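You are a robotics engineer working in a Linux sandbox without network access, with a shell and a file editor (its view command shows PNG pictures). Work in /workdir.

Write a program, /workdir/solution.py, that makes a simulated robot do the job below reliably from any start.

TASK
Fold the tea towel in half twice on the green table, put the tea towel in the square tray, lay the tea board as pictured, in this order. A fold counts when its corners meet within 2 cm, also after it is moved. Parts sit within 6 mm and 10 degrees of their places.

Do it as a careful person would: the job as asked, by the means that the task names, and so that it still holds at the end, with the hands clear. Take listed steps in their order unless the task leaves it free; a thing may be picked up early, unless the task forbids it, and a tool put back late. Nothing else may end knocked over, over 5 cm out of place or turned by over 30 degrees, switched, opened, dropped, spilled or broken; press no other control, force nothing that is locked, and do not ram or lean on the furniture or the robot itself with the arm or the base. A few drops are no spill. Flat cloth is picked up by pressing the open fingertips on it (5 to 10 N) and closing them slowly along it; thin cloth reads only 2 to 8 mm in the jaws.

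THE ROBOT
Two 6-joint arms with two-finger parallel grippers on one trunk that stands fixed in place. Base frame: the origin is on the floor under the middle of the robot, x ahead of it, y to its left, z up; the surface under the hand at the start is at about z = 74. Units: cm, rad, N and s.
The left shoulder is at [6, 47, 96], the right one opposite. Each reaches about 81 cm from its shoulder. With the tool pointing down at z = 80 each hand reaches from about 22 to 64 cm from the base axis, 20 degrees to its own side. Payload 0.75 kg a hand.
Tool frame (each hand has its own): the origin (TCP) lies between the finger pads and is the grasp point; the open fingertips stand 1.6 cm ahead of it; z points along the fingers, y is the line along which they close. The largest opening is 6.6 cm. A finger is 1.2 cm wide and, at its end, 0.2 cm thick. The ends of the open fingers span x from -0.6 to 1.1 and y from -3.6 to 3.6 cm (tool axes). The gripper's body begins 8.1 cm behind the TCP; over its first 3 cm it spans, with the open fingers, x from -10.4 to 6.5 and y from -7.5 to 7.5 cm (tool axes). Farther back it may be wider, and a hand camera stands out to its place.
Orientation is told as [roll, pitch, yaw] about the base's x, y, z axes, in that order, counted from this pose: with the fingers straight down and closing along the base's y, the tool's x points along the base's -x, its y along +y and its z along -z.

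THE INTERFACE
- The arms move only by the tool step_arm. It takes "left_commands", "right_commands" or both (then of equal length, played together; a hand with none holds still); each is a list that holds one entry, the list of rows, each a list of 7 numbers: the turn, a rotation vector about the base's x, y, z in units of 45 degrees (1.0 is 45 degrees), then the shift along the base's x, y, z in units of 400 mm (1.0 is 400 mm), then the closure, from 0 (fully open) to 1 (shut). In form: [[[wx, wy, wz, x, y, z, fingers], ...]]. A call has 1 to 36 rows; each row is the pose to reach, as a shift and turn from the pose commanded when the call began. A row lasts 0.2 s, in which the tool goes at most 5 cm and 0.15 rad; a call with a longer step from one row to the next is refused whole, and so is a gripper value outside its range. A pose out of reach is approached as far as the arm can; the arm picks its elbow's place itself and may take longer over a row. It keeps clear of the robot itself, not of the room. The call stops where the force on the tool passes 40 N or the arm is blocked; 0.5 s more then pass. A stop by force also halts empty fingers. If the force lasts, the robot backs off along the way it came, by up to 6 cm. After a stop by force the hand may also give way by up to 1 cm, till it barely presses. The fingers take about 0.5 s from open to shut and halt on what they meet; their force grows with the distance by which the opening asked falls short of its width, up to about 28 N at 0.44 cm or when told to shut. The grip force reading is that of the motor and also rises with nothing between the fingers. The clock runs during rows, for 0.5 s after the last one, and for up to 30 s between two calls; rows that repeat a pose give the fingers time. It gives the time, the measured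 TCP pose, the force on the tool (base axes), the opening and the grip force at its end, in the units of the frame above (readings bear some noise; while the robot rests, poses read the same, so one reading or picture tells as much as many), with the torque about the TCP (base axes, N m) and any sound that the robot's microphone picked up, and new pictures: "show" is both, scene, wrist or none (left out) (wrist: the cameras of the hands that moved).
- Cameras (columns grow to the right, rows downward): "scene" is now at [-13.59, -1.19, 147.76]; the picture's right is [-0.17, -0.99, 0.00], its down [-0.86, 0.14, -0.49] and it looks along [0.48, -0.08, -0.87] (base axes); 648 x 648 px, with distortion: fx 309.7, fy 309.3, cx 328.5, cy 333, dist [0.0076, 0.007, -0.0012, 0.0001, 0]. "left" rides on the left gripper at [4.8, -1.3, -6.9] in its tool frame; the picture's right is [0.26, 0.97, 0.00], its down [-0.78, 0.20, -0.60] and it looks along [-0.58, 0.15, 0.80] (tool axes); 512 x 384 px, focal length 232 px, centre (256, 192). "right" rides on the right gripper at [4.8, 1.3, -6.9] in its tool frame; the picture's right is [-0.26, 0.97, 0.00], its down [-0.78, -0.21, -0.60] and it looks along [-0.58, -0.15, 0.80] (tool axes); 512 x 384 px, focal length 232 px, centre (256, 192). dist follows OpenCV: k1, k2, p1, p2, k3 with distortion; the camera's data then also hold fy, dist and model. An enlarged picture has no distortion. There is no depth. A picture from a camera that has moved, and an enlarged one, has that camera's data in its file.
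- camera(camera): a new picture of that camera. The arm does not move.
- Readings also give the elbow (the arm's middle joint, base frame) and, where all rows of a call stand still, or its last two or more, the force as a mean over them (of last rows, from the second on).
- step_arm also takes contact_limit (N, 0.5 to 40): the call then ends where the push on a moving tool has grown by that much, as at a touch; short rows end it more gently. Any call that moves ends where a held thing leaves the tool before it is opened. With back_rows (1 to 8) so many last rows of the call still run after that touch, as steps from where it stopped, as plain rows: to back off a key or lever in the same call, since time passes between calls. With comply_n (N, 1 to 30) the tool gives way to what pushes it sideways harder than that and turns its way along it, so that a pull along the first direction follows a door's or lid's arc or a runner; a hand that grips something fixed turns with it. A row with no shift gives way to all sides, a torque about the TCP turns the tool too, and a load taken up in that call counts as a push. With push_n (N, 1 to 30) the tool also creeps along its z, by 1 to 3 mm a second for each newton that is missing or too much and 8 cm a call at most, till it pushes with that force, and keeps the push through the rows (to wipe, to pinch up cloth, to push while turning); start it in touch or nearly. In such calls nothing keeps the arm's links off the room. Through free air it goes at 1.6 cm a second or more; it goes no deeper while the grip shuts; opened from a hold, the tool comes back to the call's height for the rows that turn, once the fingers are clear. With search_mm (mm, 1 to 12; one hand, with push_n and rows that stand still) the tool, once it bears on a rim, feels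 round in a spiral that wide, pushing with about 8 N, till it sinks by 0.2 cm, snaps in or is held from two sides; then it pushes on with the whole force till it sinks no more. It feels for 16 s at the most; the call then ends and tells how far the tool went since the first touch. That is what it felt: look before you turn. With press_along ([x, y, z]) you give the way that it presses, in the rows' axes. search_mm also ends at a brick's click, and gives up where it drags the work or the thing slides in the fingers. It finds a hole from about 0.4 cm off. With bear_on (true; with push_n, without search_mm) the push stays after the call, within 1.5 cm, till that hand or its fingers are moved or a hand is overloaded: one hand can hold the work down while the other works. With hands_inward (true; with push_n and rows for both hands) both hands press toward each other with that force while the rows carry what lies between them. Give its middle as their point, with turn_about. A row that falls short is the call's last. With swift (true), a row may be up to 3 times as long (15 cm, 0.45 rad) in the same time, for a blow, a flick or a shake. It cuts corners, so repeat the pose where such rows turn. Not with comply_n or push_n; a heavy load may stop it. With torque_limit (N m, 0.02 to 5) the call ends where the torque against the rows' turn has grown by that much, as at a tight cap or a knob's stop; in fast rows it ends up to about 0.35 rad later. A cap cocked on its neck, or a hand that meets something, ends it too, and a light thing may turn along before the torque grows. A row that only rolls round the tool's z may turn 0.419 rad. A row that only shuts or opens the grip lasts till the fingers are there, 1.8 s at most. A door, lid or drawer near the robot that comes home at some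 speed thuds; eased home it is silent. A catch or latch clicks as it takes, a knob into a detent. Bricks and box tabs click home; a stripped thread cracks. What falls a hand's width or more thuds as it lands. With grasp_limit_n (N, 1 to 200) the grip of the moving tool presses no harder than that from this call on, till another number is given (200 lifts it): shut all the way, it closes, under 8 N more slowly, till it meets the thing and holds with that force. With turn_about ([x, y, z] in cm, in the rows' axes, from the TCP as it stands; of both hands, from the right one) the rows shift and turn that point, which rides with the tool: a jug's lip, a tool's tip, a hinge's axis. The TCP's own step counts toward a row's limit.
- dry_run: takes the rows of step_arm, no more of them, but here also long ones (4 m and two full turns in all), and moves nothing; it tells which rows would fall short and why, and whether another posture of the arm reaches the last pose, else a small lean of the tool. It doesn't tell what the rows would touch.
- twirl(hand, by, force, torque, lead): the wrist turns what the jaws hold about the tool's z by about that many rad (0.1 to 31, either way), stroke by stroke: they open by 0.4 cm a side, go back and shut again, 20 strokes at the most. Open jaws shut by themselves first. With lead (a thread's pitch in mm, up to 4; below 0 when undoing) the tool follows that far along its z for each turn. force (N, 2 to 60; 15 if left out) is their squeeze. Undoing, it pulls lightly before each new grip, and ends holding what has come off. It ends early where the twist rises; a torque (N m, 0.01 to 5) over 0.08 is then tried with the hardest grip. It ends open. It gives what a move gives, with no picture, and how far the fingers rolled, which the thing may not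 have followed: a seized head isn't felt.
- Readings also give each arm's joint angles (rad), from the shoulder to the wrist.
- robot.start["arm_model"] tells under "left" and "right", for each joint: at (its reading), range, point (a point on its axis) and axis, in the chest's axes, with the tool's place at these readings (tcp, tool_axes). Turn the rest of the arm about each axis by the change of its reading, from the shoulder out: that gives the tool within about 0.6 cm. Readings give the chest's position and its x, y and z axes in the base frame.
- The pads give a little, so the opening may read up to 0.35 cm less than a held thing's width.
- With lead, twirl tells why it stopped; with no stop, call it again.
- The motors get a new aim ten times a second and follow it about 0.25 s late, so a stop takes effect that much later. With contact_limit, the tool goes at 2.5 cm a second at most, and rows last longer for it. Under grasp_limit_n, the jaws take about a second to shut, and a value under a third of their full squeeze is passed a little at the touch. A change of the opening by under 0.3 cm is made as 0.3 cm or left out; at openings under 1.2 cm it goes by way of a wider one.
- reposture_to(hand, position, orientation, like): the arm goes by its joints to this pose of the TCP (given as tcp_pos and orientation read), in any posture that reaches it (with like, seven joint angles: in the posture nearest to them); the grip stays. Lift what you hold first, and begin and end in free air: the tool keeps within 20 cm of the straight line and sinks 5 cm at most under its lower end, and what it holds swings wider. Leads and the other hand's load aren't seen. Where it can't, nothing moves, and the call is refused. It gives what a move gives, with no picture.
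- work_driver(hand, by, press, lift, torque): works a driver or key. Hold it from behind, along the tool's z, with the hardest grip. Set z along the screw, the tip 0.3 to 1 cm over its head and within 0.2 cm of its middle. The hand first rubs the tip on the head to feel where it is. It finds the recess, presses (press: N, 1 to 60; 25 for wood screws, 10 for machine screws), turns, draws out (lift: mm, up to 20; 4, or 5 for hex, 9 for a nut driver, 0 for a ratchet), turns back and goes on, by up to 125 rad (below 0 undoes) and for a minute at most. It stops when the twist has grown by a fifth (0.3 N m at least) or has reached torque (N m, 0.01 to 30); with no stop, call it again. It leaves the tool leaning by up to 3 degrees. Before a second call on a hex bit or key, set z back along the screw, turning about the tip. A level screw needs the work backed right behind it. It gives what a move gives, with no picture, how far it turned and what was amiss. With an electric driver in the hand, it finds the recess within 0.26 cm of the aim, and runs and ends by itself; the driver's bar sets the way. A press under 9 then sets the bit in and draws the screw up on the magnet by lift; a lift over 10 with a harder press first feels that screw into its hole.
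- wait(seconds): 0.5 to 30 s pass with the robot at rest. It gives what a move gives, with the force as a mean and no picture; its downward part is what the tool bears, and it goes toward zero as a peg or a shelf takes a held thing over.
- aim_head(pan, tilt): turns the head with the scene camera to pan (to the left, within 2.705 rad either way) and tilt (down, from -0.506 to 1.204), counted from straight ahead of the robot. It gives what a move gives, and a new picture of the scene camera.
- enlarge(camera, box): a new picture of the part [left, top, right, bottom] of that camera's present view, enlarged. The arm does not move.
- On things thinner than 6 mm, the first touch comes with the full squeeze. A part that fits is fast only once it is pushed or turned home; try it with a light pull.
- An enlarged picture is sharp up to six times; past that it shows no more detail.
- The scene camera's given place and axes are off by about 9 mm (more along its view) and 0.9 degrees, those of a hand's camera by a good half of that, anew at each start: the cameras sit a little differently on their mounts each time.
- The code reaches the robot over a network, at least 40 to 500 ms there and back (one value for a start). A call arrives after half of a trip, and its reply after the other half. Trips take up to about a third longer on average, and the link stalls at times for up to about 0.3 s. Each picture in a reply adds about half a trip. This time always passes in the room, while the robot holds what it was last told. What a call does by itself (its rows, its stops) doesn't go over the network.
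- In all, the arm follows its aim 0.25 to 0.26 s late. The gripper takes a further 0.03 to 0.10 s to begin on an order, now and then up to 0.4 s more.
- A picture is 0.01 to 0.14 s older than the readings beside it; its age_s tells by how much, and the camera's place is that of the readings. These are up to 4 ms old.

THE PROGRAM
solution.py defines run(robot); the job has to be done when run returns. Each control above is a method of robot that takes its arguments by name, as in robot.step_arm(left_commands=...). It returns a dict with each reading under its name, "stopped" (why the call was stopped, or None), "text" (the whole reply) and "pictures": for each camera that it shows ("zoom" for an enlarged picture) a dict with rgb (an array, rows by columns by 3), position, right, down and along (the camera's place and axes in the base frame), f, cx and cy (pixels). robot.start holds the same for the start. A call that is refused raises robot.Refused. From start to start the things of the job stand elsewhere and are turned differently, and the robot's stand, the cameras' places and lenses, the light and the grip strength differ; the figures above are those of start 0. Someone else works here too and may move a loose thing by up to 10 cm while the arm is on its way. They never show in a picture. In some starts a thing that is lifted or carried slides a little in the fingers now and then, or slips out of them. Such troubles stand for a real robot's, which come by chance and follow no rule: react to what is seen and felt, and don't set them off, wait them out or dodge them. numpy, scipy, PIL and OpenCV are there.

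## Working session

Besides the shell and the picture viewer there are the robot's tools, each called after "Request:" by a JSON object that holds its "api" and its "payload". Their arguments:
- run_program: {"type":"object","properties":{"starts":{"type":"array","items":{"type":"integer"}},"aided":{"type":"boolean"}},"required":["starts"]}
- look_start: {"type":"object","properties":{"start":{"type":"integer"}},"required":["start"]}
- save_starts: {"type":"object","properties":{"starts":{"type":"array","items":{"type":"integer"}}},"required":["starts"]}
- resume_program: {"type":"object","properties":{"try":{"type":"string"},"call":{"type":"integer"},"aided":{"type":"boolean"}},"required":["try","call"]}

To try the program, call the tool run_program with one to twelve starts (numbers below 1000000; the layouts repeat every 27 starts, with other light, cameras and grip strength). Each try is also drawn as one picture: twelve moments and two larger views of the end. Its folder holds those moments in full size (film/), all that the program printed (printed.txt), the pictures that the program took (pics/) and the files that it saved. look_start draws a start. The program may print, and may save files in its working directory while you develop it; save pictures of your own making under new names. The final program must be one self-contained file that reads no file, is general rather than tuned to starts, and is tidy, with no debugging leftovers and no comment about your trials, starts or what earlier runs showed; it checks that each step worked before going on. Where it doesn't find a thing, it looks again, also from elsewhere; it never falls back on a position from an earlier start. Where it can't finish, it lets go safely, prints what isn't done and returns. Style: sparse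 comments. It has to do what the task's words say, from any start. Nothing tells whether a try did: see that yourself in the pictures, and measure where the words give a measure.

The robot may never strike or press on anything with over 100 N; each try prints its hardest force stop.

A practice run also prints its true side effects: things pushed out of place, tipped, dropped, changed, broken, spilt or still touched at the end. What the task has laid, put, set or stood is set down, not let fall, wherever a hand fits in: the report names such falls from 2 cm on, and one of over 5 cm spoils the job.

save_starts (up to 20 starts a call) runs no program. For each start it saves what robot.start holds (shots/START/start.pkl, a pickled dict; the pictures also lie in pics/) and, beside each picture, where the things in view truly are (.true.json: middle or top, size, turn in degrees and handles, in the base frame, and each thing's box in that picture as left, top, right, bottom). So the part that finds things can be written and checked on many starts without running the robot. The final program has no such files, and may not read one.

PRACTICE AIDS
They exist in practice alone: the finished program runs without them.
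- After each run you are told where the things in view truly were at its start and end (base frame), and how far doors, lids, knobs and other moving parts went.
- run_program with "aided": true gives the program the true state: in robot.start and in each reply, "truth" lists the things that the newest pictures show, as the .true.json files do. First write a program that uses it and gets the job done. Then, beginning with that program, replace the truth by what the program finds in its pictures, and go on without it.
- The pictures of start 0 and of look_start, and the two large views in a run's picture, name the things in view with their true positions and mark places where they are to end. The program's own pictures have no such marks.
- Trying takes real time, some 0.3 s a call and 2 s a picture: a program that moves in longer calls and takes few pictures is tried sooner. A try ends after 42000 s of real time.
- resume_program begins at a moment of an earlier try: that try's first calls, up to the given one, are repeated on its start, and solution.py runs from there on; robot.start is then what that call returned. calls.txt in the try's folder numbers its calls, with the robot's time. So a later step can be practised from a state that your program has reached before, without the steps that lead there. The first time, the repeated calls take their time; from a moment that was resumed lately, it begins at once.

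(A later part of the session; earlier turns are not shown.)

```bash
cd /workdir; cat src/h_folder.py
```

```text
# ---------------------------------------------------------------- handling the towel

PAD = np.array([0.5, 0.0, TIP])
SIDE = {"left": 1, "right": -1}
AHEAD = np.array([1.0, 0.0])
PRESSING = {"press_along": [0, 0, -1]}
PITCHES = np.radians([0, 12, 22, 30, 36, 42, 48, 54, -12, -22, -30])
CARRY_PITCHES = np.radians([12, 22, 30, 36, 42, 47])
TRAIL = 9.0
DRIFT = 0.6
INSET = 3.6
TAKE = 5.6
V = {"inset": 2.2, "pull": 0.4}


def touching(point, axes):
    return point - axes @ PAD, axes


def holding(hand, xy, height, yaw, lean=np.zeros(2)):
    """The pose with the fingertips at a point, leant along a vector and as much farther out as the reach needs."""
    point = at(xy, TABLE + height)
    leans = lean + np.arange(0, 1.3, 0.01)[:, None] * heading(bearing(hand, point))
    fingers = at(unit(leans) * np.sin(norm(leans))[:, None], -np.cos(norm(leans)))
    stretch = norm(point - (HAND_LENGTH + TIP) * fingers - SHOULDER[hand])
    lean = leans[np.argmin(np.maximum(stretch - 2 * norm(leans), 56.6))]
    return touching(point, tool(yaw, norm(lean), angle_of(lean)))


def hand_gap(step):
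    left, right = (position + gripper_points(4.0)[0] @ axes.T for position, axes in step.values())
    return cdist(left, right).min()


def inward_lean(span):
    """How far two hands have to lean toward each other to pinch a span apart without touching."""
    return np.clip(1.0 - 0.034 * span, 0.25, 0.75)


def blend(first, last, part):
    return first + part * (last - first)


@dataclass
class Grip:
    """A place to pinch the cloth. The fingers close across the yaw and lean along it."""
    xy: np.ndarray
    yaw: float
    pitch: float = 0.0
    tilt: float = 0.0
    floor: float = TABLE

    def pose(self, height=0.0):
        axes = turn(self.tilt * at(heading(self.yaw), 0.0)) @ tool(self.yaw, self.pitch, self.yaw)
        return touching(at(self.xy, self.floor + height + 0.6 * abs(np.sin(self.pitch))), axes)

    @property
    def lean(self):
        return self.pitch * heading(self.yaw)


def poses(grips, height=0.0):
    return {hand: grip.pose(height) for hand, grip in grips.items()}


def together(left, right, gap=2.8):
    """Join the costed grips of two hands into pairs that keep clear of each other, the best first."""
    pairs = sorted(((a + b, {"left": one, "right": two}) for a, one in left for b, two in right), key=lambda pair: pair[0])
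    return (pair for pair in pairs if hand_gap(poses(pair[1])) > gap)


class Folder:
    """Spreads the towel, folds it twice and lays it in the tray."""

    def __init__(self, rig, scene, porter):
        self.rig, self.scene, self.porter = rig, scene, porter
        self.place = scene.folding_place()
        self.home = self.place - 2.3 * AHEAD
        elbow_room = np.array([self.place[0] - 7, max(self.place[1], -5), 0])
        self.zone = within(at(self.place, 0.0), FOLDING_SIZE, MAP.xy) | within(elbow_room, np.array([22, 30]), MAP.xy)
        self.room = self.free = self.edge = self.fin = None

    def prepare(self, area=False):
        """Look over the table, clear the folding place and see how the towel lies."""
        self.scene.survey()
        self.porter.clear(self.zone | area)
        self.map_room()
        if not self.scene.towel.any():
            raise Trouble("the towel is not in sight")
        return self.look(MAP.outline(self.scene.towel))

    def map_room(self):
        heights = self.scene.heights(towel=0)
        self.room = Room(heights)
        self.free = MAP.distance_to((heights > TABLE) | ~self.scene.ground)
        self.edge = self.scene.front_edge(self.place[1])

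    def crowding(self, middle, size):
        """What it costs to let the towel cover a rectangle that comes near other things or the table's edge."""
        return 5 * max(0, 1.5 - self.free[within(at(middle, 0.0), np.array(size), MAP.xy)].min()) ** 2

    def look(self, points, margin=3.0, floor=TABLE):
        view = self.rig.look("scene", at(points, floor), margin)
        middle = (np.min(points, 0) + np.max(points, 0)) / 2
        return Cloth(view, middle, floor, grown(self.scene.pixels_of_things(view), 3), self.scene.ground)

    def effort(self, steps, opening=4.0, apart=2.4):
        """What a series of poses of one or both hands costs; infinite if one is blocked or out of reach."""
        worst = max(strain(hand, *pose) for step in steps for hand, pose in step.items())
        if worst > 1:
            return np.inf
        spare = min(self.room.spare(*pose, opening) for step in steps for pose in step.values())
        gap = min(hand_gap(step) for step in steps) if len(steps[0]) == 2 else np.inf
        if spare < 0.1 or gap < apart:
            return np.inf
        return 1.5 * worst ** 2 + 3 * max(0, 1 - spare) + 0.5 * max(0, 4 - gap)

    def grips_at(self, hand, xy, yaw, turns=(0.0,), pitches=PITCHES, tilt=0.0, floor=TABLE):
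        """The ways to pinch at a point with their costs, the best first."""
        grips = [(Grip(xy, yaw + turned, pitch, tilt, floor), 1.5 * abs(turned) + abs(pitch)) for turned in turns for pitch in pitches]
        ways = [(cost + self.effort([{hand: grip.pose()}]), grip) for grip, cost in grips]
        return sorted((way for way in ways if way[0] < np.inf), key=lambda way: way[0])

    def follow(self, steps, **options):
        """Go through poses; tells whether that went undisturbed."""
        return not self.rig.move({hand: [(*step[hand], None) for step in steps] for hand in steps[0]}, **options)

    def lift(self, steps):
        """Go through poses after a pinch. The first one takes the pressure off, so that the others are met."""
        return self.follow(steps[:1], speed=1.5) and self.follow(steps[1:], speed=2.5, spin=0.09)

    def tips(self, hand):
        position, axes = self.rig.pose(hand)
        return position + axes @ PAD

    def holds(self, hand):
        return self.rig.closure[hand] == 1 and 0.08 < self.rig.opening(hand) < 2.0

    def hover(self, grips, width):
        self.rig.move({hand: [(*grip.pose(15), width), (*grip.pose(4), None)] for hand, grip in grips.items()})

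    def press(self, grips, push):
        """Bring the fingertips down on the cloth; tells whether nothing was in the way."""
        aims = {hand: replace(grip, xy=grip.xy - DRIFT * heading(bearing(hand, grip.xy))) for hand, grip in grips.items()}
        if not all(self.follow([poses(aims, height)], rows=2) for height in (2, 0.7)):
            return False
        self.rig.move({hand: [(None, None, None)] for hand in grips}, rows=5, push_n=push, **PRESSING)
        return all(self.tips(hand)[2] < grip.floor + 2.6 for hand, grip in grips.items())

    def pinch(self, grips, width, least=0.08, attempts=3):
        """Press the open fingertips on the cloth and close them, till they hold at least some thickness."""
        rig = self.rig
        self.hover(grips, width)
        empty = grips
        for attempt in range(attempts):
            if not self.press(empty, 6.0 + attempt):
                return False
            for _ in range(3):
                if not rig.move({hand: [(None, None, 0.0)] for hand in empty}, rows=6, push_n=6.0 + attempt, grasp_limit_n=200, **PRESSING):
                    break
            empty = {hand: grip for hand, grip in empty.items() if not self.holds(hand) or rig.opening(hand) < least}
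            if not empty:
                break
            rig.move({hand: [(rig.position(hand) + 3 * UP, None, None), (None, None, width + 0.4 * (attempt + 1))]
                      for hand in empty}, rows=2)
        return not empty

    def release(self, hands, width=3.0, sweep=np.zeros(2)):
        """Open the fingers, moving by sweep meanwhile, and take the hands away."""
        rig = self.rig
        dips = {hand: width / 2 * abs(rig.axes(hand)[2, 1]) for hand in hands}
        rig.move({hand: [(rig.position(hand) + at(sweep, dips[hand]), None, width)] for hand in hands}, rows=4)
        self.leave(hands)

    def unpinch(self, sweep):
        """Open the fingers while they press on the cloth and sweep on, which irons out what they held."""
        rig = self.rig
        ends = {hand: rig.position(hand) + at(sweep, 0.0) for hand in HANDS}
        low = [hand for hand in HANDS if self.tips(hand)[2] < TABLE + 2
               and self.room.spare(ends[hand] - (self.tips(hand)[2] - TABLE - 0.5) * UP, rig.axes(hand), 4.0) > 0.3]
        if len(low) < 2:
            rig.move({hand: [(None, None, 3.0)] for hand in HANDS if hand not in low}, rows=4)
        if low:
            rig.move({hand: [(None, None, None)] for hand in low}, rows=4, push_n=3.0, **PRESSING)
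            rig.move({hand: [(ends[hand] + (rig.position(hand) - ends[hand]) * UP, None, 4.0)] for hand in low},
                     rows=6, push_n=3.0, **PRESSING)
        self.leave(HANDS)

    def leave(self, hands):
        rig = self.rig
        rig.move({hand: [(rig.position(hand) + 3 * UP - 3 * rig.axes(hand)[:, 2], None, None)] for hand in hands}, rows=2)
        rig.park()

    def put_down(self):
        """Lay down whatever the hands still hold, on the folding place."""
        rig = self.rig
        hands = [hand for hand in HANDS if self.holds(hand)]
        if len(hands) == 1 and self.tips(hands[0])[2] > TABLE + 8:
            rig.park([other(hands[0])])
            return self.trail(hands[0])
        if hands:
            rig.move({hand: [(rig.position(hand) - max(self.tips(hand)[2] - TABLE - 2, 0) * UP, None, None)]
                      for hand in hands}, speed=2.5)
        return self.release(HANDS)

    # ------------------------------------------------------------ spreading

    def fetch(self, cloth):
        """Press on the crumpled towel and slide it to where both hands reach all round it."""
        goal = np.array([self.place[0] + 1, np.clip(0, self.place[1] - 5, self.place[1] + 5)])
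        ways = [(cost + self.effort([{hand: replace(grip, xy=goal).pose()}]), hand, grip) for hand in HANDS
                for cost, grip in self.grips_at(hand, cloth.middle, bearing(hand, cloth.middle), (0.0, -0.3, 0.3))[:4]]
        cost, hand, grip = min(ways, key=lambda way: way[0], default=(np.inf,) * 3)
        if cost == np.inf or norm(goal - cloth.middle) < 4:
            return False
        self.hover({hand: grip}, JAW)
        if self.press({hand: grip}, 3.0):
            self.rig.go(hand, at(goal - cloth.middle, 0.0) + self.rig.position(hand), speed=1.0, push_n=3.0, **PRESSING)
        self.leave([hand])
        return True

    def trail(self, hand):
        """Let the towel hang from one hand and draw it out across the folding place."""
        yaw = bearing(hand, self.place)
        lift = [{hand: holding(hand, blend(self.tips(hand)[:2], self.place, 0.7), 33, yaw)}]
        strokes = [[{hand: holding(hand, self.place + along * direction, height, yaw)}
                    for along, height in ((-12, 38), (-12, 38), (-9, 29), (-1, 19), (7, 9), (11, 4), (11, 1.5))]
                   for direction in heading(np.arange(0.4, 6.3, np.pi / 4))]
        if self.follow(lift, speed=3):
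            self.follow(min(strokes, key=self.effort), speed=2.2)
        self.release([hand])

    def spread_by_one(self, cloth, attempt):
        """Draw the towel out by a corner, or by what looks most like one."""
        ways = []
        for index, bend, match in cloth.tips:
            xy = cloth.outline[index] + (4.5 if match > 0.9 else 2.5) * left_of(cloth.tangents[index])
            for hand in HANDS:
                for cost, grip in self.grips_at(hand, xy, bearing(hand, xy), (0.0, -0.6, 0.6))[:1]:
                    ways.append((0.1 * cost - match - 0.1 * bend - 0.3 * (match > 0.9), hand, grip))
        if not ways:
            raise Trouble("the towel is out of reach")
        _, hand, grip = sorted(ways, key=lambda way: way[0])[attempt % 3 % len(ways)]
        if self.pinch({hand: grip}, 3.6):
            above = holding(hand, blend(grip.xy, cloth.middle, 0.6), 18, grip.yaw, grip.lean)
            self.follow([{hand: grip.pose(4)}, {hand: above}], speed=2.5)
        self.put_down()

    def hanging(self, ahead, height, span, tilt=0.0):
        """Both hands holding the towel across the folding place, some way ahead of its middle."""
        return {hand: holding(hand, self.place + [ahead, side * span / 2], height, -side * np.pi / 2,
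                              [tilt, -side * inward_lean(span)]) for hand, side in SIDE.items()}

    def lifting(self, grips, middle):
        """From the pinches up to where the towel hangs free, across the folding place."""
        centre = (grips["left"].xy + grips["right"].xy) / 2
        chord = grips["left"].xy - grips["right"].xy
        span, spin = norm(chord) - 0.6, wrap(np.pi / 2 - angle_of(chord))
        steps = [poses(grips, 3)]
        for xy, height, part in ((blend(centre, middle, 0.3), 10, 0.05), (blend(centre, middle, 0.7), 18, 0.2),
                                 (blend(middle, self.place, 0.2), 24, 0.4), (blend(middle, self.place, 0.5), 28, 0.6),
                                 (blend(middle, self.place, 0.8), 30, 0.8), (self.place, 30, 1.0)):
            across = heading(angle_of(chord) + part * spin)
            steps.append({})
            for hand, side in SIDE.items():
                grip = grips[hand]
                yaw = grip.yaw + part * (spin + wrap(-side * np.pi / 2 - spin - grip.yaw))
                lean = blend(grip.lean, -side * inward_lean(span) * across, min(1, 2 * part))
                steps[-1][hand] = holding(hand, xy + side * span / 2 * across, height, yaw, lean)
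        return steps

    def raised(self, step):
        """A step with each hand lifted a little where it would touch something."""
        rises = np.arange(0, 3.6, 0.5)
        return {hand: (position + next((rise for rise in rises if self.room.spare(position + rise * UP, axes, 3.0) > 0.3), 0) * UP, axes)
                for hand, (position, axes) in step.items()}

    def laying(self, span, sense):
        """The cost and the poses of a stroke that lays the hanging towel down, as long as the hands reach.

        Coming down, the hands point onward and go back a little, so that the hem does not get under the towel.
        """
        drop = TOWEL - INSET - 1.7
        parts = np.array([0, 0, 0.04, 0.17, 0.35, 0.58, 0.78, 0.9, 1.03, 1.02, 0.96])
        heights = (drop + 5, drop + 5, drop + 2.8, drop, drop - 3.7, drop - 8.2, 10.5, 7.5, 4.2, 2.2, 0.9)
        tilts = sense * np.array([0, 0, 0, 0, 0, 0.15, 0.35, 0.55, 0.7, 0.65, 0.1])
        edge = self.edge - self.place[0]
        ends = sense * np.array([-17, 9.3])
        best = np.inf, None
        for shift, share in product((0, 1.5, 3, 4.5, 7, 10), (1.0, 0.5)):
            first, last = np.maximum(ends - shift, np.minimum(ends, edge + (0.5 if sense > 0 else 8.5)))
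            level = [self.hanging(ahead, height, span, tilt)
                     for ahead, height, tilt in zip(blend(first, last, parts), heights, share * tilts)]
            steps = list(map(self.raised, level))
            cost = self.effort(steps, 3.0) + 0.2 * shift + 0.6 * (np.ptp(ends) - abs(last - first)) + 3 * (1 - share)
< truncated lines 298-394 >
...ip)
                    for cost, grip in self.touches(hand, point)[:25]]
            return [way for way in ways if way[0] < np.inf]

        for _, grips in islice(together(*map(reachable, HANDS, points, shifts)), 1):
            self.slide(grips, dict(zip(HANDS, shifts)))
            return True
        return False

    def swivel(self, cloth, sense):
        """Give the towel a quarter turn on the spot."""
        arms = 0.72 * (cloth.corners[[3, 1] if sense > 0 else [0, 2]] - cloth.middle)
        angles = angle_of(arms)[:, None] + sense * np.linspace(0, np.pi / 2, 6)[1:]
        return self.drag(cloth.middle + arms, norm(arms)[:, None, None] * heading(angles) - arms[:, None])

    def comb(self, cloth):
        """Slide a hem out over the table's edge and back: the edge turns out a corner that is tucked under."""
        if not cloth.ears or min(cloth.ears) > 1 and not self.swivel(cloth, 1 if 3 in cloth.ears else -1):
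            return False
        if min(cloth.ears) > 1:
            cloth = self.prepare()
        near, far = cloth.corners[:2], cloth.corners[:1:-1]
        way = min(max(x + 3.8 - self.scene.front_edge(y) for x, y in near[[k for k in cloth.ears if k < 2] or [0, 1]]), 16)
        sides = [blend(near, near[::-1], 0.15), blend(far, far[::-1], 0.15)]
        if any(self.drag(blend(*sides, part), [[-way * AHEAD]] * 2) for part in (0.25, 0.35, 0.45)):
            cloth = self.prepare()
            far = cloth.outline[[np.argmax(cloth.outline @ [1, side]) for side in (1, -1)]]
            self.drag(far + 5 * unit(cloth.middle - far), [[(self.place[0] + 9.7 - far[:, 0].mean() + 3.5) * AHEAD]] * 2)
        return True

    def lies_flat(self, cloth, leniency):
        if cloth.area < 0.9 * TOWEL ** 2 or cloth.ears and leniency < 2:
            return False
        _, stray, lack = cloth.flaws(TOWEL, TOWEL)
        slack = TOWEL - norm(cloth.ends - np.roll(cloth.ends, 1, 0))
        return slack.max() < 0.9 * leniency and stray < 1.2 * leniency and lack < 1.3 * leniency

    def retrieve(self, cloth):
        """Take the towel back out of the tray."""
        floor = TRAY_FLOOR
        ways = [way for part in (0.0, 0.25) for point in blend(cloth.middle, cloth.corners, part)
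                for way in self.grips_at("left", point, bearing("left", point), (0.0, -0.6, 0.6), floor=floor)[:1]]
        if not ways:
            raise Trouble("the towel is out of reach")
        grip = min(ways, key=lambda way: way[0])[1]
        if self.pinch({"left": grip}, 3.6):
            self.lift([{"left": grip.pose(3)}, {"left": holding("left", grip.xy, 30, grip.yaw, grip.lean)}])
        self.put_down()

    def spread(self):
        cloth = self.prepare()
        for _ in range(3):
            if within(self.scene.tray, TRAY_SIZE, cloth.middle):
                self.retrieve(cloth)
                cloth = self.prepare()
        if cloth.area < 0.6 * TOWEL ** 2 and self.fetch(cloth):
            cloth = self.prepare()
        for attempt in range(10):
            tried = {}
            for pulls in range(6):
                if self.lies_flat(cloth, 1 + 0.1 * attempt):
                    return cloth
                if pulls == 5 or not cloth.is_open:
                    break
                if not self.smooth(cloth, tried):
                    if "comb" in tried or not self.comb(cloth):
                        break
                    tried = {"comb": 0}
                cloth = self.prepare()
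            if self.lies_flat(cloth, 1.4 + 0.15 * attempt):
                return cloth
            plan = self.plan_spreading(cloth, bool(cloth.ears) and "comb" in tried)
            if plan:
                self.spread_by_two(cloth, *plan)
            else:
                self.spread_by_one(cloth, attempt)
            cloth = self.prepare()
        raise Trouble("the towel could not be spread")

    # ------------------------------------------------------------ folding

    def halving(self, grips, strip, far, bow, tilt):
        """Lift the towel by its middle line, turn that till one hand is ahead and lay both halves down to its left."""
        near = other(far)
        centre, chord = (grips[near].xy + grips[far].xy) / 2, grips[far].xy - grips[near].xy

        def step(xy, height, part, back=0.0):
            yaw = blend(angle_of(chord), 0.0, part)
            return {hand: holding(hand, xy + SIDE[hand] * SIDE[far] * (norm(chord) / 2 - 0.2) * heading(yaw), height, yaw,
                                  blend(grips[hand].lean, bow * (hand == near) * heading(yaw), part) + [0, back])
                    for hand in HANDS}

        start = strip + [0, 9.5]
        lift = [step(centre, height, 0) for height in (3, 10, 16)]
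        lift += [step(blend(centre, start, part), 16, part) for part in (*np.linspace(0.1, 1, 10), 1, 1)]
        stroke = ((8, 13, 0), (2, 8.5, 0.3), (-3, 4, 0.7), (-6.0, 1.8, 1), (-6.1, 1.0, 1))
        return lift, [step(strip + [0, y], height, 1, share * tilt) for y, height, share in stroke]

    def plan_halving(self, cloth, far):
        middles, across = cloth.middle_line()
        ways = {hand: self.grips_at(hand, middle + 1.9 * SIDE[hand] * across + (0.25 - 0.15 * SIDE[far]) * left_of(across),
                                    angle_of(-SIDE[far] * across)) for hand, middle in zip(HANDS, middles)}
        plans = [(np.inf,) * 4]
        for cost, grips in islice(together(**ways), 1):
            for ahead, aside in product((0, 2), np.arange(-8, 12.1, 2)):
                strip = self.home + [ahead, aside]
                later = np.mean([min(self.plan_ridge(strip + [[0, 7 + miss], [0, -7 + miss]], np.array([0, -1.0]))[0], 20)
                                 for miss in (-1, 1.5)])
                later += self.crowding(strip + [0, 1], (TOWEL, 16)) + 0.05 * abs(aside) + 0.2 * ahead
                for bow, tilt in product((0.4, 0.15), (0.6, 0.2)):
                    lift, lay = self.halving(grips, strip, far, bow, tilt)
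                    upright = sum(0.6 - min(axes[1, 2], 0.6) for _, axes in lay[-1].values())
                    plans.append((cost + self.effort(lift + lay, 3.0) + later - bow + 1.5 * upright, grips, lift, lay))
        return min(plans, key=lambda plan: plan[0])

    def fold_once(self, cloth, order=("right", "left")):
        for far in order:
            cost, grips, lift, lay = self.plan_halving(cloth, far)
            if cost < 16:
                break
        if cost < np.inf and self.pinch(grips, 3.6) and self.lift(lift) and self.follow(lay, speed=1.5):
            self.release(HANDS, 3.0, np.array([0, -1.3]))
            return True
        self.put_down()
        return False

    def quartering(self, grips, span, crease):
        """Lift the halved towel by its middle line and draw it out toward a crease, both halves trailing.

        The hands tilt as far back as they can: that keeps the layers from shifting on each other as they bend.
        """
        centre, yaw = (grips["left"].xy + grips["right"].xy) / 2, grips["left"].yaw

        def step(xy, height, tilt=0.0, yaw=-np.pi / 2):
            both = {hand: Grip(xy - side * span / 2 * heading(yaw), yaw + np.pi * (side < 0), 0.57, -side * tilt)
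                    .pose(height - 1.5 * (side > 0)) for hand, side in SIDE.items()}
            hard = max(strain(hand, *pose) for hand, pose in both.items()) > 0.7
            return step(xy, height, tilt - 0.05) if hard and tilt > 0 else both

        start = crease - 15 * AHEAD
        lift = [step(blend(centre, [centre[0], start[1]], part), height, yaw=yaw) for height, part in ((5, 0), (10, 0.1), (16, 0.4))]
        lift += [step(start, 16)] * 3
        stroke = ((-14.5, 13, 0), (-11, 10, 0.35), (-7.5, 8, 0.7), (-3.5, 6.8, 1.0), (-1.2, 4.3, 0.8), (0, 2, 0.55))
        return lift, [step(crease + ahead * AHEAD, height, tilt) for ahead, height, tilt in stroke]

    def plan_ridge(self, middles, across):
        """The cost and the grips of the second fold: the right hand's, where that one pulls to, and the left hand's."""
        for change in (0.0, 0.1, 0.2):
            right = Grip(middles[1] - V["inset"] * across, angle_of(-across), 0.56 + change)
            pulled = replace(right, xy=right.xy + V["pull"] * across)
            left = Grip(middles[0] + 2.5 * across, angle_of(across), 0.72 - change)
            cost = self.effort([{"right": right.pose()}]) + self.effort([{"left": left.pose(), "right": pulled.pose(4)}], 4.9, 2.0)
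            if cost < np.inf:
                break
        return cost + 12 * change + self.effort([{"left": replace(left, pitch=0.57).pose(10)}]), right, pulled, left

    def fold_again(self, cloth):
        """The right hand raises a ridge in both layers, the left one takes its other end, and both fold along it."""
        middles, across = cloth.middle_line()
        taking, right, pulled, left = self.plan_ridge(middles, across)
        grips = {"left": left, "right": pulled}
        plans = []
        for ahead in (-3.5, -2.0, -0.5, 1.5):
            for aside in np.arange(-6, 13, 3):
                crease = self.place + [ahead, aside]
                later = min(self.plan_drawing(crease - 6 * AHEAD, AHEAD, hasty=True)[0], 20)
                lift, lay = self.quartering(grips, 10.0, crease)
                later += self.crowding(crease - 7 * AHEAD, (16, 15)) + 0.1 * abs(ahead + 0.5)
                plans.append((self.effort(lift + lay, 1.0, 1.0) + later, crease))
        cost, crease = min(plans, key=lambda plan: plan[0])
        if (taking + cost < np.inf and self.pinch({"right": right}, 3.8)
                and self.lift([{"right": right.pose(2)}, {"right": pulled.pose(4)}])
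                and self.pinch({"left": left}, 4.9, 0.27)):
            lift, lay = self.quartering(grips, (self.tips("right") - self.tips("left"))[:2] @ across + 0.7, crease)
            if self.lift(lift) and self.follow(lay, speed=1.8):
                self.fin = (self.tips("left") + self.tips("right"))[:2] / 2
                self.release(HANDS, 3.0, 1.3 * AHEAD)
                return True
        self.put_down()
        return False

    # ------------------------------------------------------------ into the tray

    def drawing(self, grip, outward, onward, swing):
        """Draw the folded towel by its crease, like a trailer, over the tray's rim till it lies along onward.

        Gives the poses, the patch of table that the towel sweeps, and how sharply it turns.
        """
        first, last = grip.xy - TRAIL * outward, self.scene.tray[:2] + (5.3 - TRAIL) * onward
        t, reach = np.linspace(0, 1, 18)[:, None], swing * norm(last - first)
        axle = ((1 - t) ** 2 * ((1 + 2 * t) * first + 3 * t * reach * outward)
                + t ** 2 * ((3 - 2 * t) * last - 1.2 * (1 - t) * norm(last - first) * onward))
        facing = np.vstack([outward, unit(np.gradient(axle, axis=0))[1:-1], onward])
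        way = axle + TRAIL * facing
        to_go = np.cumsum(norm(np.diff(way, axis=0, append=way[-1:]))[::-1])[::-1]
        heights = np.interp(to_go, [0, 2.5, 10, 22, 29], [1.3, 2.5, 5.8, 6.0, 2.5])
        tilts = np.interp(to_go, [0, 4, 0.6 * to_go[0], to_go[0]], [0.1, 0.4, 0.4, 0.0])
        turns = np.unwrap(wrap(angle_of(facing) - angle_of(outward)))
        pitches = np.linspace(grip.pitch, min(grip.pitch, 0.6), len(way))
        steps = [{"left": holding("left", xy, height, yaw, pitch * heading(yaw) + tilt * along)}
                 for xy, along, yaw, height, pitch, tilt in zip(way, facing, grip.yaw + turns, heights, pitches, tilts)]
        swept = np.zeros(MAP.shape, np.uint8)
        for middle, along in zip(way - 5.3 * facing, facing):
            fill_hull(swept, np.stack(MAP.index(on_board(np.append(middle, angle_of(along)), 17 * SQUARE))[::-1], 1))
        return steps, swept > 0, np.abs(np.diff(turns)).sum()

    def plan_drawing(self, middle, outward, hasty=False):
        """The best way into the tray for the folded towel: its cost, the grip, the poses, the patch swept, the last heading."""
        scene = self.scene
        things = [MAP.index(thing.foot) + (thing.kind.span,) for thing in scene.loose]
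        plans = [(np.inf,) * 5]
        ways = [(cost + 1.5 * aside + 20 * (tilt + 0.28), grip) for aside, tilt in product((0, 1.5, 3), (-0.28, -0.1))
                for cost, grip in self.grips_at("left", middle + TAKE * outward + aside * left_of(outward),
                                                angle_of(-left_of(outward)), pitches=CARRY_PITCHES, tilt=tilt)]
        for cost, grip in sorted(ways, key=lambda way: way[0])[:1 if hasty else 3]:
            for askew in (0.0, 0.25, 0.7) if hasty else (-0.3, -0.15, 0.0, 0.2, 0.35, 0.7, 1.25, 1.55):
                for swing in (0.3,) if hasty else (0.15, 0.3, 0.45):
                    onward = heading(np.pi / 2 + wrap(4 * scene.tray[2]) / 4 - askew)
                    steps, swept, turning = self.drawing(grip, outward, onward, swing)
                    gap = MAP.distance_to(swept)
                    hindrance = 2 * sum(gap[row, column] < span for row, column, span in things)
                    hindrance += 0.5 * np.sum(swept & (scene.clutter > TABLE + 1)) + 0.02 * np.sum(swept & ~scene.ground)
                    fit = 1.5 * np.sin(2 * askew) ** 4 + 0.8 * turning + 2 * abs(swing - 0.3)
                    plans.append((cost + self.effort(steps, 1.0) + hindrance + fit, grip, steps, swept, onward))
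        return min(plans, key=lambda plan: plan[0])

    def to_tray(self, cloth):
        """Take the crease by its faces while it still stands up, else with a pinch, and draw the towel into the tray."""
        for standing in (True, False):
            for cleared in (False, True):
                near_left, near_right, far_right, far_left = cloth.corners
                outward = left_of(unit(near_right - near_left))
                middle = cloth.corners.mean(0)
                middle += (((near_left + near_right) / 2 - middle) @ outward + 7.2) * outward
                miss = self.fin + (0.3 - TAKE) * outward - middle
                middle += (standing and norm(miss) < 3) * (miss @ outward) * outward
                cost, grip, steps, swept, onward = self.plan_drawing(middle, outward)
                if cost == np.inf:
                    raise Trouble("there is no way to the tray")
                if cleared or not self.porter.standing_in(swept):
                    break
                cloth = self.prepare(swept)
            grip = replace(grip, floor=TABLE - 2.2 * grip.tilt) if standing else replace(grip, tilt=-0.05)
            if self.pinch({"left": grip}, 5.0, 0.3, 1 if standing else 3):
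                if self.lift(steps):
                    self.release(["left"], 2.8, 1.4 * onward)
                    return True
                break
            self.release(["left"])
            cloth = self.prepare()
        self.put_down()
        return False
```

```bash
cd /workdir; sed -n 296,396p src/h_folder.py; cat src/g_cloth.py
```

```text
            steps = list(map(self.raised, level))
            cost = self.effort(steps, 3.0) + 0.2 * shift + 0.6 * (np.ptp(ends) - abs(last - first)) + 3 * (1 - share)
            cost += 0.6 * sum(steps[-1][hand][0][2] - level[-1][hand][0][2] for hand in HANDS)
            best = (cost, steps) if cost < best[0] else best
            if best[0] < 0.2 * shift + 1.5:
                break
        return best

    def plan_spreading(self, cloth, flip=False):
        """The best way to lift the towel with both hands: the grips, the sense of the stroke, whether it is taut."""
        @cache
        def ways(hand, index, sector):
            xy = cloth.outline[index] + INSET * left_of(cloth.tangents[index])
            return self.grips_at(hand, xy, sector * 0.05, (0.0, -0.25, 0.25, -0.5, 0.5))[:16]

        strokes = {sense: self.laying(18.0, sense)[0] + 2.5 * (sense < 0) for sense in (1, -1)}
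        best, plan = -np.inf, None
        for worth, first, second, taut in islice(cloth.pairs(), 120):
            if worth < best + 2:
                break
            along = angle_of(cloth.outline[second] - cloth.outline[first])
            yaws = along + np.clip(wrap(angle_of(cloth.tangents[[first, second]]) - along), -0.5, 0.5) + [0, np.pi]
            for side, hands in ((1, HANDS[::-1]), (-1, HANDS)):
                if side * np.sin(along) < -0.35:
                    continue
                sense = -side if flip else side
                choices = {hand: ways(hand, index, round(yaw / 0.05)) for hand, index, yaw in zip(hands, (first, second), yaws)}
                for cost, grips in islice(together(**choices), 3):
                    cost += self.effort(self.lifting(grips, cloth.middle), 0.5) + strokes[sense] - min(strokes.values())
                    if worth - cost > best:
                        best, plan = worth - cost, (grips, sense, taut)
        return plan

    def span(self):
        return norm(self.tips("left") - self.tips("right"))

    def stretch(self):
        """Draw the hands apart till the cloth between them holds them back."""
        span = self.span()
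        while span < 23 and all(map(self.holds, HANDS)):
            before = span
            stopped = not self.follow([self.hanging(0, 30, span + 2)], rows=3)
            span = self.span()
            if stopped or span < before + 1.0:
                return span - 1.0
        return span

    def spread_by_two(self, cloth, grips, sense, taut):
        """Lift the towel with both hands and lay it down in one stroke that smooths it."""
        if self.pinch(grips, 3.4) and self.lift(self.lifting(grips, cloth.middle)):
            _, stroke = self.laying(self.span() if taut else self.stretch(), sense)
            if stroke and all(map(self.holds, HANDS)) and self.follow(stroke, speed=2.2):
                return self.unpinch(3.0 * sense * AHEAD)
        return self.put_down()

    def touches(self, hand, xy, floor=TABLE):
        """The ways to press a fingertip on a point with their costs, the best first."""
        return self.grips_at(hand, xy, bearing(hand, xy), (0.0, -0.4, 0.4, -0.8, 0.8), floor=floor)

    def slide(self, grips, shifts):
        """Press fingertips on the cloth and slide each through its shifts."""
        rig = self.rig
        self.hover(grips, 0.8)
        if self.press(grips, 3.0):
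            ways = {hand: rig.position(hand) + at(np.atleast_2d(shifts[hand]), 0.0) for hand in grips}
            speed = np.clip(max(np.abs(shift).max() for shift in shifts.values()) / 10, 0.5, 1.2)
            rig.move({hand: [(point, None, None) for point in way] for hand, way in ways.items()},
                     speed=speed, push_n=3.0, **PRESSING)
        self.leave(list(grips))

    def smooth(self, cloth, tried):
        """Pull the ends of a side apart that lie too near to each other; tells whether there is such a side."""
        ends = cloth.ends.copy()
        ends[cloth.ears] = cloth.corners[cloth.ears]
        points = ends + (2.2 + 2 * np.isin(range(4), cloth.ears))[:, None] * unit(cloth.middle - ends)
        touches = [{hand: self.touches(hand, point)[:12] for hand in HANDS} for point in points]
        plans = []
        for first, second in permutations(range(4), 2):
            slack = TOWEL - min(norm(ends[first] - ends[second]), norm(cloth.corners[first] - cloth.corners[second]) + 0.2)
            outward, side = unit(points[first] - points[second]), frozenset((first, second))
            if (first - second) % 2 == 0 or not 0.7 < slack < tried.get(side, np.inf) - 0.3:
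                continue
            for cost, grips in islice(together(touches[first]["left"], touches[second]["right"], 4.0), int(outward[1] > -0.5)):
                shifts = {hand: sense * (slack / 2 + 1.3) * outward for hand, sense in SIDE.items()}
                plans.append((0.3 * cost - slack, side, slack, grips, shifts))
            for hand in HANDS if slack > 1.5 else ():
                for cost, grip in touches[first][hand][:1]:
                    plans.append((6 + 0.3 * cost - 0.5 * (outward @ AHEAD), side, slack, {hand: grip}, {hand: min(slack + 1, 6) * outward}))
        for _, side, slack, grips, shifts in sorted(plans, key=lambda plan: plan[0]):
            if self.effort([{hand: replace(grip, xy=grip.xy + 0.6 * shifts[hand]).pose() for hand, grip in grips.items()}], 0.8) < np.inf:
                tried[side] = slack
                self.slide(grips, shifts)
                return True
        return False

    def drag(self, points, shifts):
        """Slide the whole towel by a point for each hand; tells whether the hands reach that."""
        def reachable(hand, point, way):
            ways = [(cost + self.effort([{hand: replace(grip, xy=point + shift).pose()} for shift in way], 0.8), grip)
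                    for cost, grip in self.touches(hand, point)[:25]]
            return [way for way in ways if way[0] < np.inf]


# ---------------------------------------------------------------- seeing the towel

TOWEL = 28.5
CHECK = 3.45
PACE = 0.25


def printed(u, v):
    """How dark the checks are at places on the towel, counted from its white corner."""
    first, second = (np.clip(0.5 + (0.775 - np.abs((w + 0.45) % CHECK - CHECK / 2)) / 0.2, 0, 1) for w in (u, v))
    return first + second + 1.2 * first * second


def standardised(samples):
    return unit(samples - samples.mean(-1, keepdims=True))


def patch(along, across, step=0.2):
    return Grid((along[0], across[0]), (along[1] + 0.01, across[1] + 0.01), step).xy.reshape(-1, 2)


def left_of(direction):
    return np.stack([-direction[..., 1], direction[..., 0]], -1)


def crossing(first, second):
    """Where two lines meet, each given as a point and a normal."""
    return np.linalg.solve([first[1], second[1]], [first[0] @ first[1], second[0] @ second[1]])


class Cloth:
    """The towel seen from above: its outline, counter-clockwise, and where that is hem and corner."""

    def __init__(self, view, centre, floor, others, ground):
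        self.grid = grid = Grid(centre[:2] - 30, centre[:2] + 30, 0.1)
        red, light, blue = np.moveaxis(grid.rectify(view, view.levels, floor + 0.1), -1, 0)
        self.ink = blue - red - light
        self.mask = towel_patch(view, grid, others, ground[MAP.index(grid.xy)], floor + 0.1)
        if not self.mask.any():
            raise Trouble("the towel is not in sight")
        contours = cv2.findContours(np.uint8(self.mask.T), cv2.RETR_EXTERNAL, cv2.CHAIN_APPROX_NONE)[0]
        points = grid.low + grid.step * max(contours, key=len)[::-1, 0]
        points = ndimage.gaussian_filter1d(points, 1.5, axis=0, mode="wrap")
        way = np.cumsum(norm(points - np.roll(points, 1, 0)))
        self.outline = np.stack([np.interp(np.arange(way[0], way[-1], PACE), way, v) for v in points.T], 1)
        self.tangents = unit(ndimage.gaussian_filter1d(self.outline, 1 / PACE, axis=0, order=1, mode="wrap"))
        self.middle, self.area = grid.xy[self.mask].mean(0), self.mask.sum() * grid.step ** 2

    def likeness(self, origins, directions, points, patterns):
        """How well patches laid at origins along directions match each pattern, at best over small turns and shifts."""
        best = -1.0
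        for angle in (-0.14, -0.07, 0.0, 0.07, 0.14):
            along = heading(angle_of(directions) + angle)[:, None]
            for shift in (-0.15, 0.0, 0.15):
                xy = origins[:, None] + points[:, :1] * along + (points[:, 1:] + shift) * left_of(along)
                seen = sample(self.ink, (xy - self.grid.low)[..., ::-1] / self.grid.step)
                best = np.maximum(best, standardised(seen) @ standardised(patterns).T)
        return best

    @cached_property
    def hems(self):
        """For each point of the outline, its likeness to the towel's white hem and to its blue one."""
        points = patch((-1.9, 1.9), (0.15, 2.95))
        u, v = points.T
        patterns = [printed(u + phase, depth) for depth in (v, TOWEL - v) for phase in np.arange(16) * CHECK / 16]
        return self.likeness(self.outline, self.tangents, points, np.array(patterns)).reshape(-1, 2, 16).max(-1)

    @cached_property
    def tips(self):
        """The outline's sharp points as (index, turn of the outline there, likeness to a corner of the towel)."""
        arm = int(2.2 / PACE)
        onward, back = (unit(np.roll(self.outline, -k, 0) - self.outline) for k in (arm, -arm))
        bend = wrap(angle_of(onward) - angle_of(-back))
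        index = np.flatnonzero((bend > 0.7) & (bend == ndimage.maximum_filter1d(bend, 2 * arm + 1, mode="wrap")))
        points = patch((0.15, 3.0), (0.15, 3.0))
        u, v = points.T
        patterns = np.array([printed(a, b) for a in (u, TOWEL - u) for b in (v, TOWEL - v)])
        along = heading(angle_of(onward + back)[index] - np.pi / 4)
        match = np.max([self.likeness(self.outline[index] + shift * along, along, points, patterns)
                        for shift in (-0.3, -0.15, 0.0)], (0, 2))
        return list(zip(index, bend[index], match))

    def pairs(self):
        """Pairs of outline points to lift the towel by, the best first: (worth, first, second, known to be taut).

        Points on a hem are better than points on a fold, and best if they lie on the same hem.
        """
        count, likeness, kind = len(self.outline), self.hems.max(1), self.hems.argmax(1)
        corners, tips = (np.array([index for index, _, match in self.tips if match > least], int) for least in (0.9, 0.72))
        cramped = 4 - np.min(cdist(self.outline, self.outline[tips]), 1, initial=4)
        first, second = np.mgrid[:count:2, :count:2].reshape(2, -1)
        chord, steps = self.outline[second] - self.outline[first], (second - first) % count
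        length, hem = norm(chord), np.clip((likeness - 0.72) / 0.18, 0, 1)
        askew = sum(np.abs(wrap(angle_of(self.tangents[index]) - angle_of(chord))) for index in (first, second))
        hemmed = np.cumsum(np.tile(likeness > 0.85, 2)) * PACE
        hemmed = hemmed[first + steps] - hemmed[first]
        same = ((kind[first] == kind[second]) & (steps * PACE < 27)
                & np.all((corners - first[:, None]) % count > steps[:, None], 1))
        straight = np.clip(1.2 - askew, 0, 1)
        alone = 5 * hem - 1.2 * cramped
        worth = (0.5 * np.minimum(length, 41 - length) + alone[first] + alone[second]
                 + same * hem[first] * hem[second] * (3 + straight * (5 + 0.3 * np.minimum(hemmed, 20))))
        for start, end in zip(corners, np.roll(corners, -1)):
            whole = (end - start) % count
            if norm(self.outline[end] - self.outline[start]) > max(TOWEL - 3.5, whole * PACE - 3.5):
                worth += 6 * ((first - start) % count + steps < whole)
        worth[(length < 8) | (length > 26) | (2 * steps > count)] = -np.inf
        taut = same & (straight == 1) & (hemmed > length - 2)
        while worth.max(initial=-np.inf) > -np.inf:
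            best = np.argmax(worth)
            yield worth[best], first[best], second[best], taut[best]
            worth[np.abs(first - first[best]) + np.abs(second - second[best]) < 2.5 / PACE] = -np.inf

    def side(self, outward, low=-0.35, high=0.35):
        """A line along part of the side that faces a direction, as a point and its outward normal."""
        ahead, aside = self.outline @ outward, self.outline @ left_of(outward)
        share = (aside - aside.min()) / np.ptp(aside) - 0.5
        facing = (share > low) & (share < high) & (self.tangents @ left_of(outward) > 0.7)
        points = self.outline[facing & (ahead > np.max(ahead[facing], initial=-np.inf) - 3)]
        if len(points) < 6:
            raise Trouble("the towel has no straight side")
        dx, dy, x, y = cv2.fitLine(np.float32(points), cv2.DIST_L1, 0, 0.01, 0.01)[:, 0].astype(float)
        normal = np.array([dy, -dx])
        return np.array([x, y]), normal * np.sign(normal @ outward)

    @cached_property
    def corners(self):
        """Where the four sides meet: near left, near right, far right, far left."""
        yaw = wrap(4 * enclosing_box(self.outline)[0][2]) / 4
        sides = [self.side(heading(yaw + quarter * np.pi / 2)) for quarter in (1, 2, 3, 0)]
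        return np.array([crossing(sides[k], sides[(k + 1) % 4]) for k in range(4)])

    @cached_property
    def ends(self):
        """For each of the corners, the tip of the outline near it that is most like a corner of the towel."""
        index, _, match = map(np.array, zip(*self.tips))
        return self.outline[index[np.argmax(match - 0.08 * cdist(self.corners, self.outline[index]), 1)]]

    @property
    def is_open(self):
        """Whether it lies spread out but for some pleats."""
        return self.area > 0.76 * TOWEL ** 2 and norm(self.ends - np.roll(self.ends, 1, 0)).min() > TOWEL - 9

    @cached_property
    def ears(self):
        """The corners that are turned over."""
        if not self.is_open:
            return []
        index, _, match = map(np.array, zip(*self.tips))
        lack = cdist(self.corners, self.outline)
        return [k for k in range(4) if 0.85 < lack[k].min() < 4 and not np.any((match > 0.88) & (lack[k, index] < 3.5))]

    def flaws(self, width, length):
        """How far the sides differ from a rectangle's, how far the outline strays, and the worst lack at a corner."""
        corners = self.corners
        sides = np.roll(corners, -1, 0) - corners
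        inside = np.min([(self.outline - corner) @ left_of(unit(side)) for corner, side in zip(corners, sides)], 0)
        lack = [norm(self.outline - corner).min() for corner in corners]
        return norm(sides) - [width, length, width, length], np.abs(inside).max(), max(lack)

    def whiteness(self, outward):
        """Near 1 if the side that faces a direction is the white hem, near -1 if the opposite one is."""
        facing = self.tangents @ left_of(outward)
        white, blue = np.maximum(self.hems - 0.75, 0).T
        return np.tanh(np.sum((white - blue) * np.sign(facing) * (np.abs(facing) > 0.9)) / 3)

    def halfway(self, near, far, inward):
        """The middle of a side: there a white stripe ends, as counted from the white hem."""
        along, shifts = unit(far - near), np.arange(-1.7, 1.71, 0.05)
        points = (near + far) / 2 + shifts[:, None] * along
        xy = points[:, None] + np.arange(0.6, 4, 0.1)[:, None] * inward
        rise = np.mean(self.grid.read(self.ink, xy + 0.15 * along) - self.grid.read(self.ink, xy - 0.15 * along), 1)
        middle = points[np.argmax((np.abs(rise) + self.whiteness(-along) * rise) * np.exp(-shifts ** 2 / 3))]
        rim = self.outline[np.argmin(norm(self.outline - middle))]
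        return middle + ((rim - middle) @ inward) * inward

    def middle_line(self):
        """The middles of the left and the right side, and the direction from the one to the other."""
        near_left, near_right, far_right, far_left = self.corners
        across = unit(near_right + far_right - near_left - far_left)
        return [self.halfway(near_left, far_left, across), self.halfway(near_right, far_right, -across)], across
```

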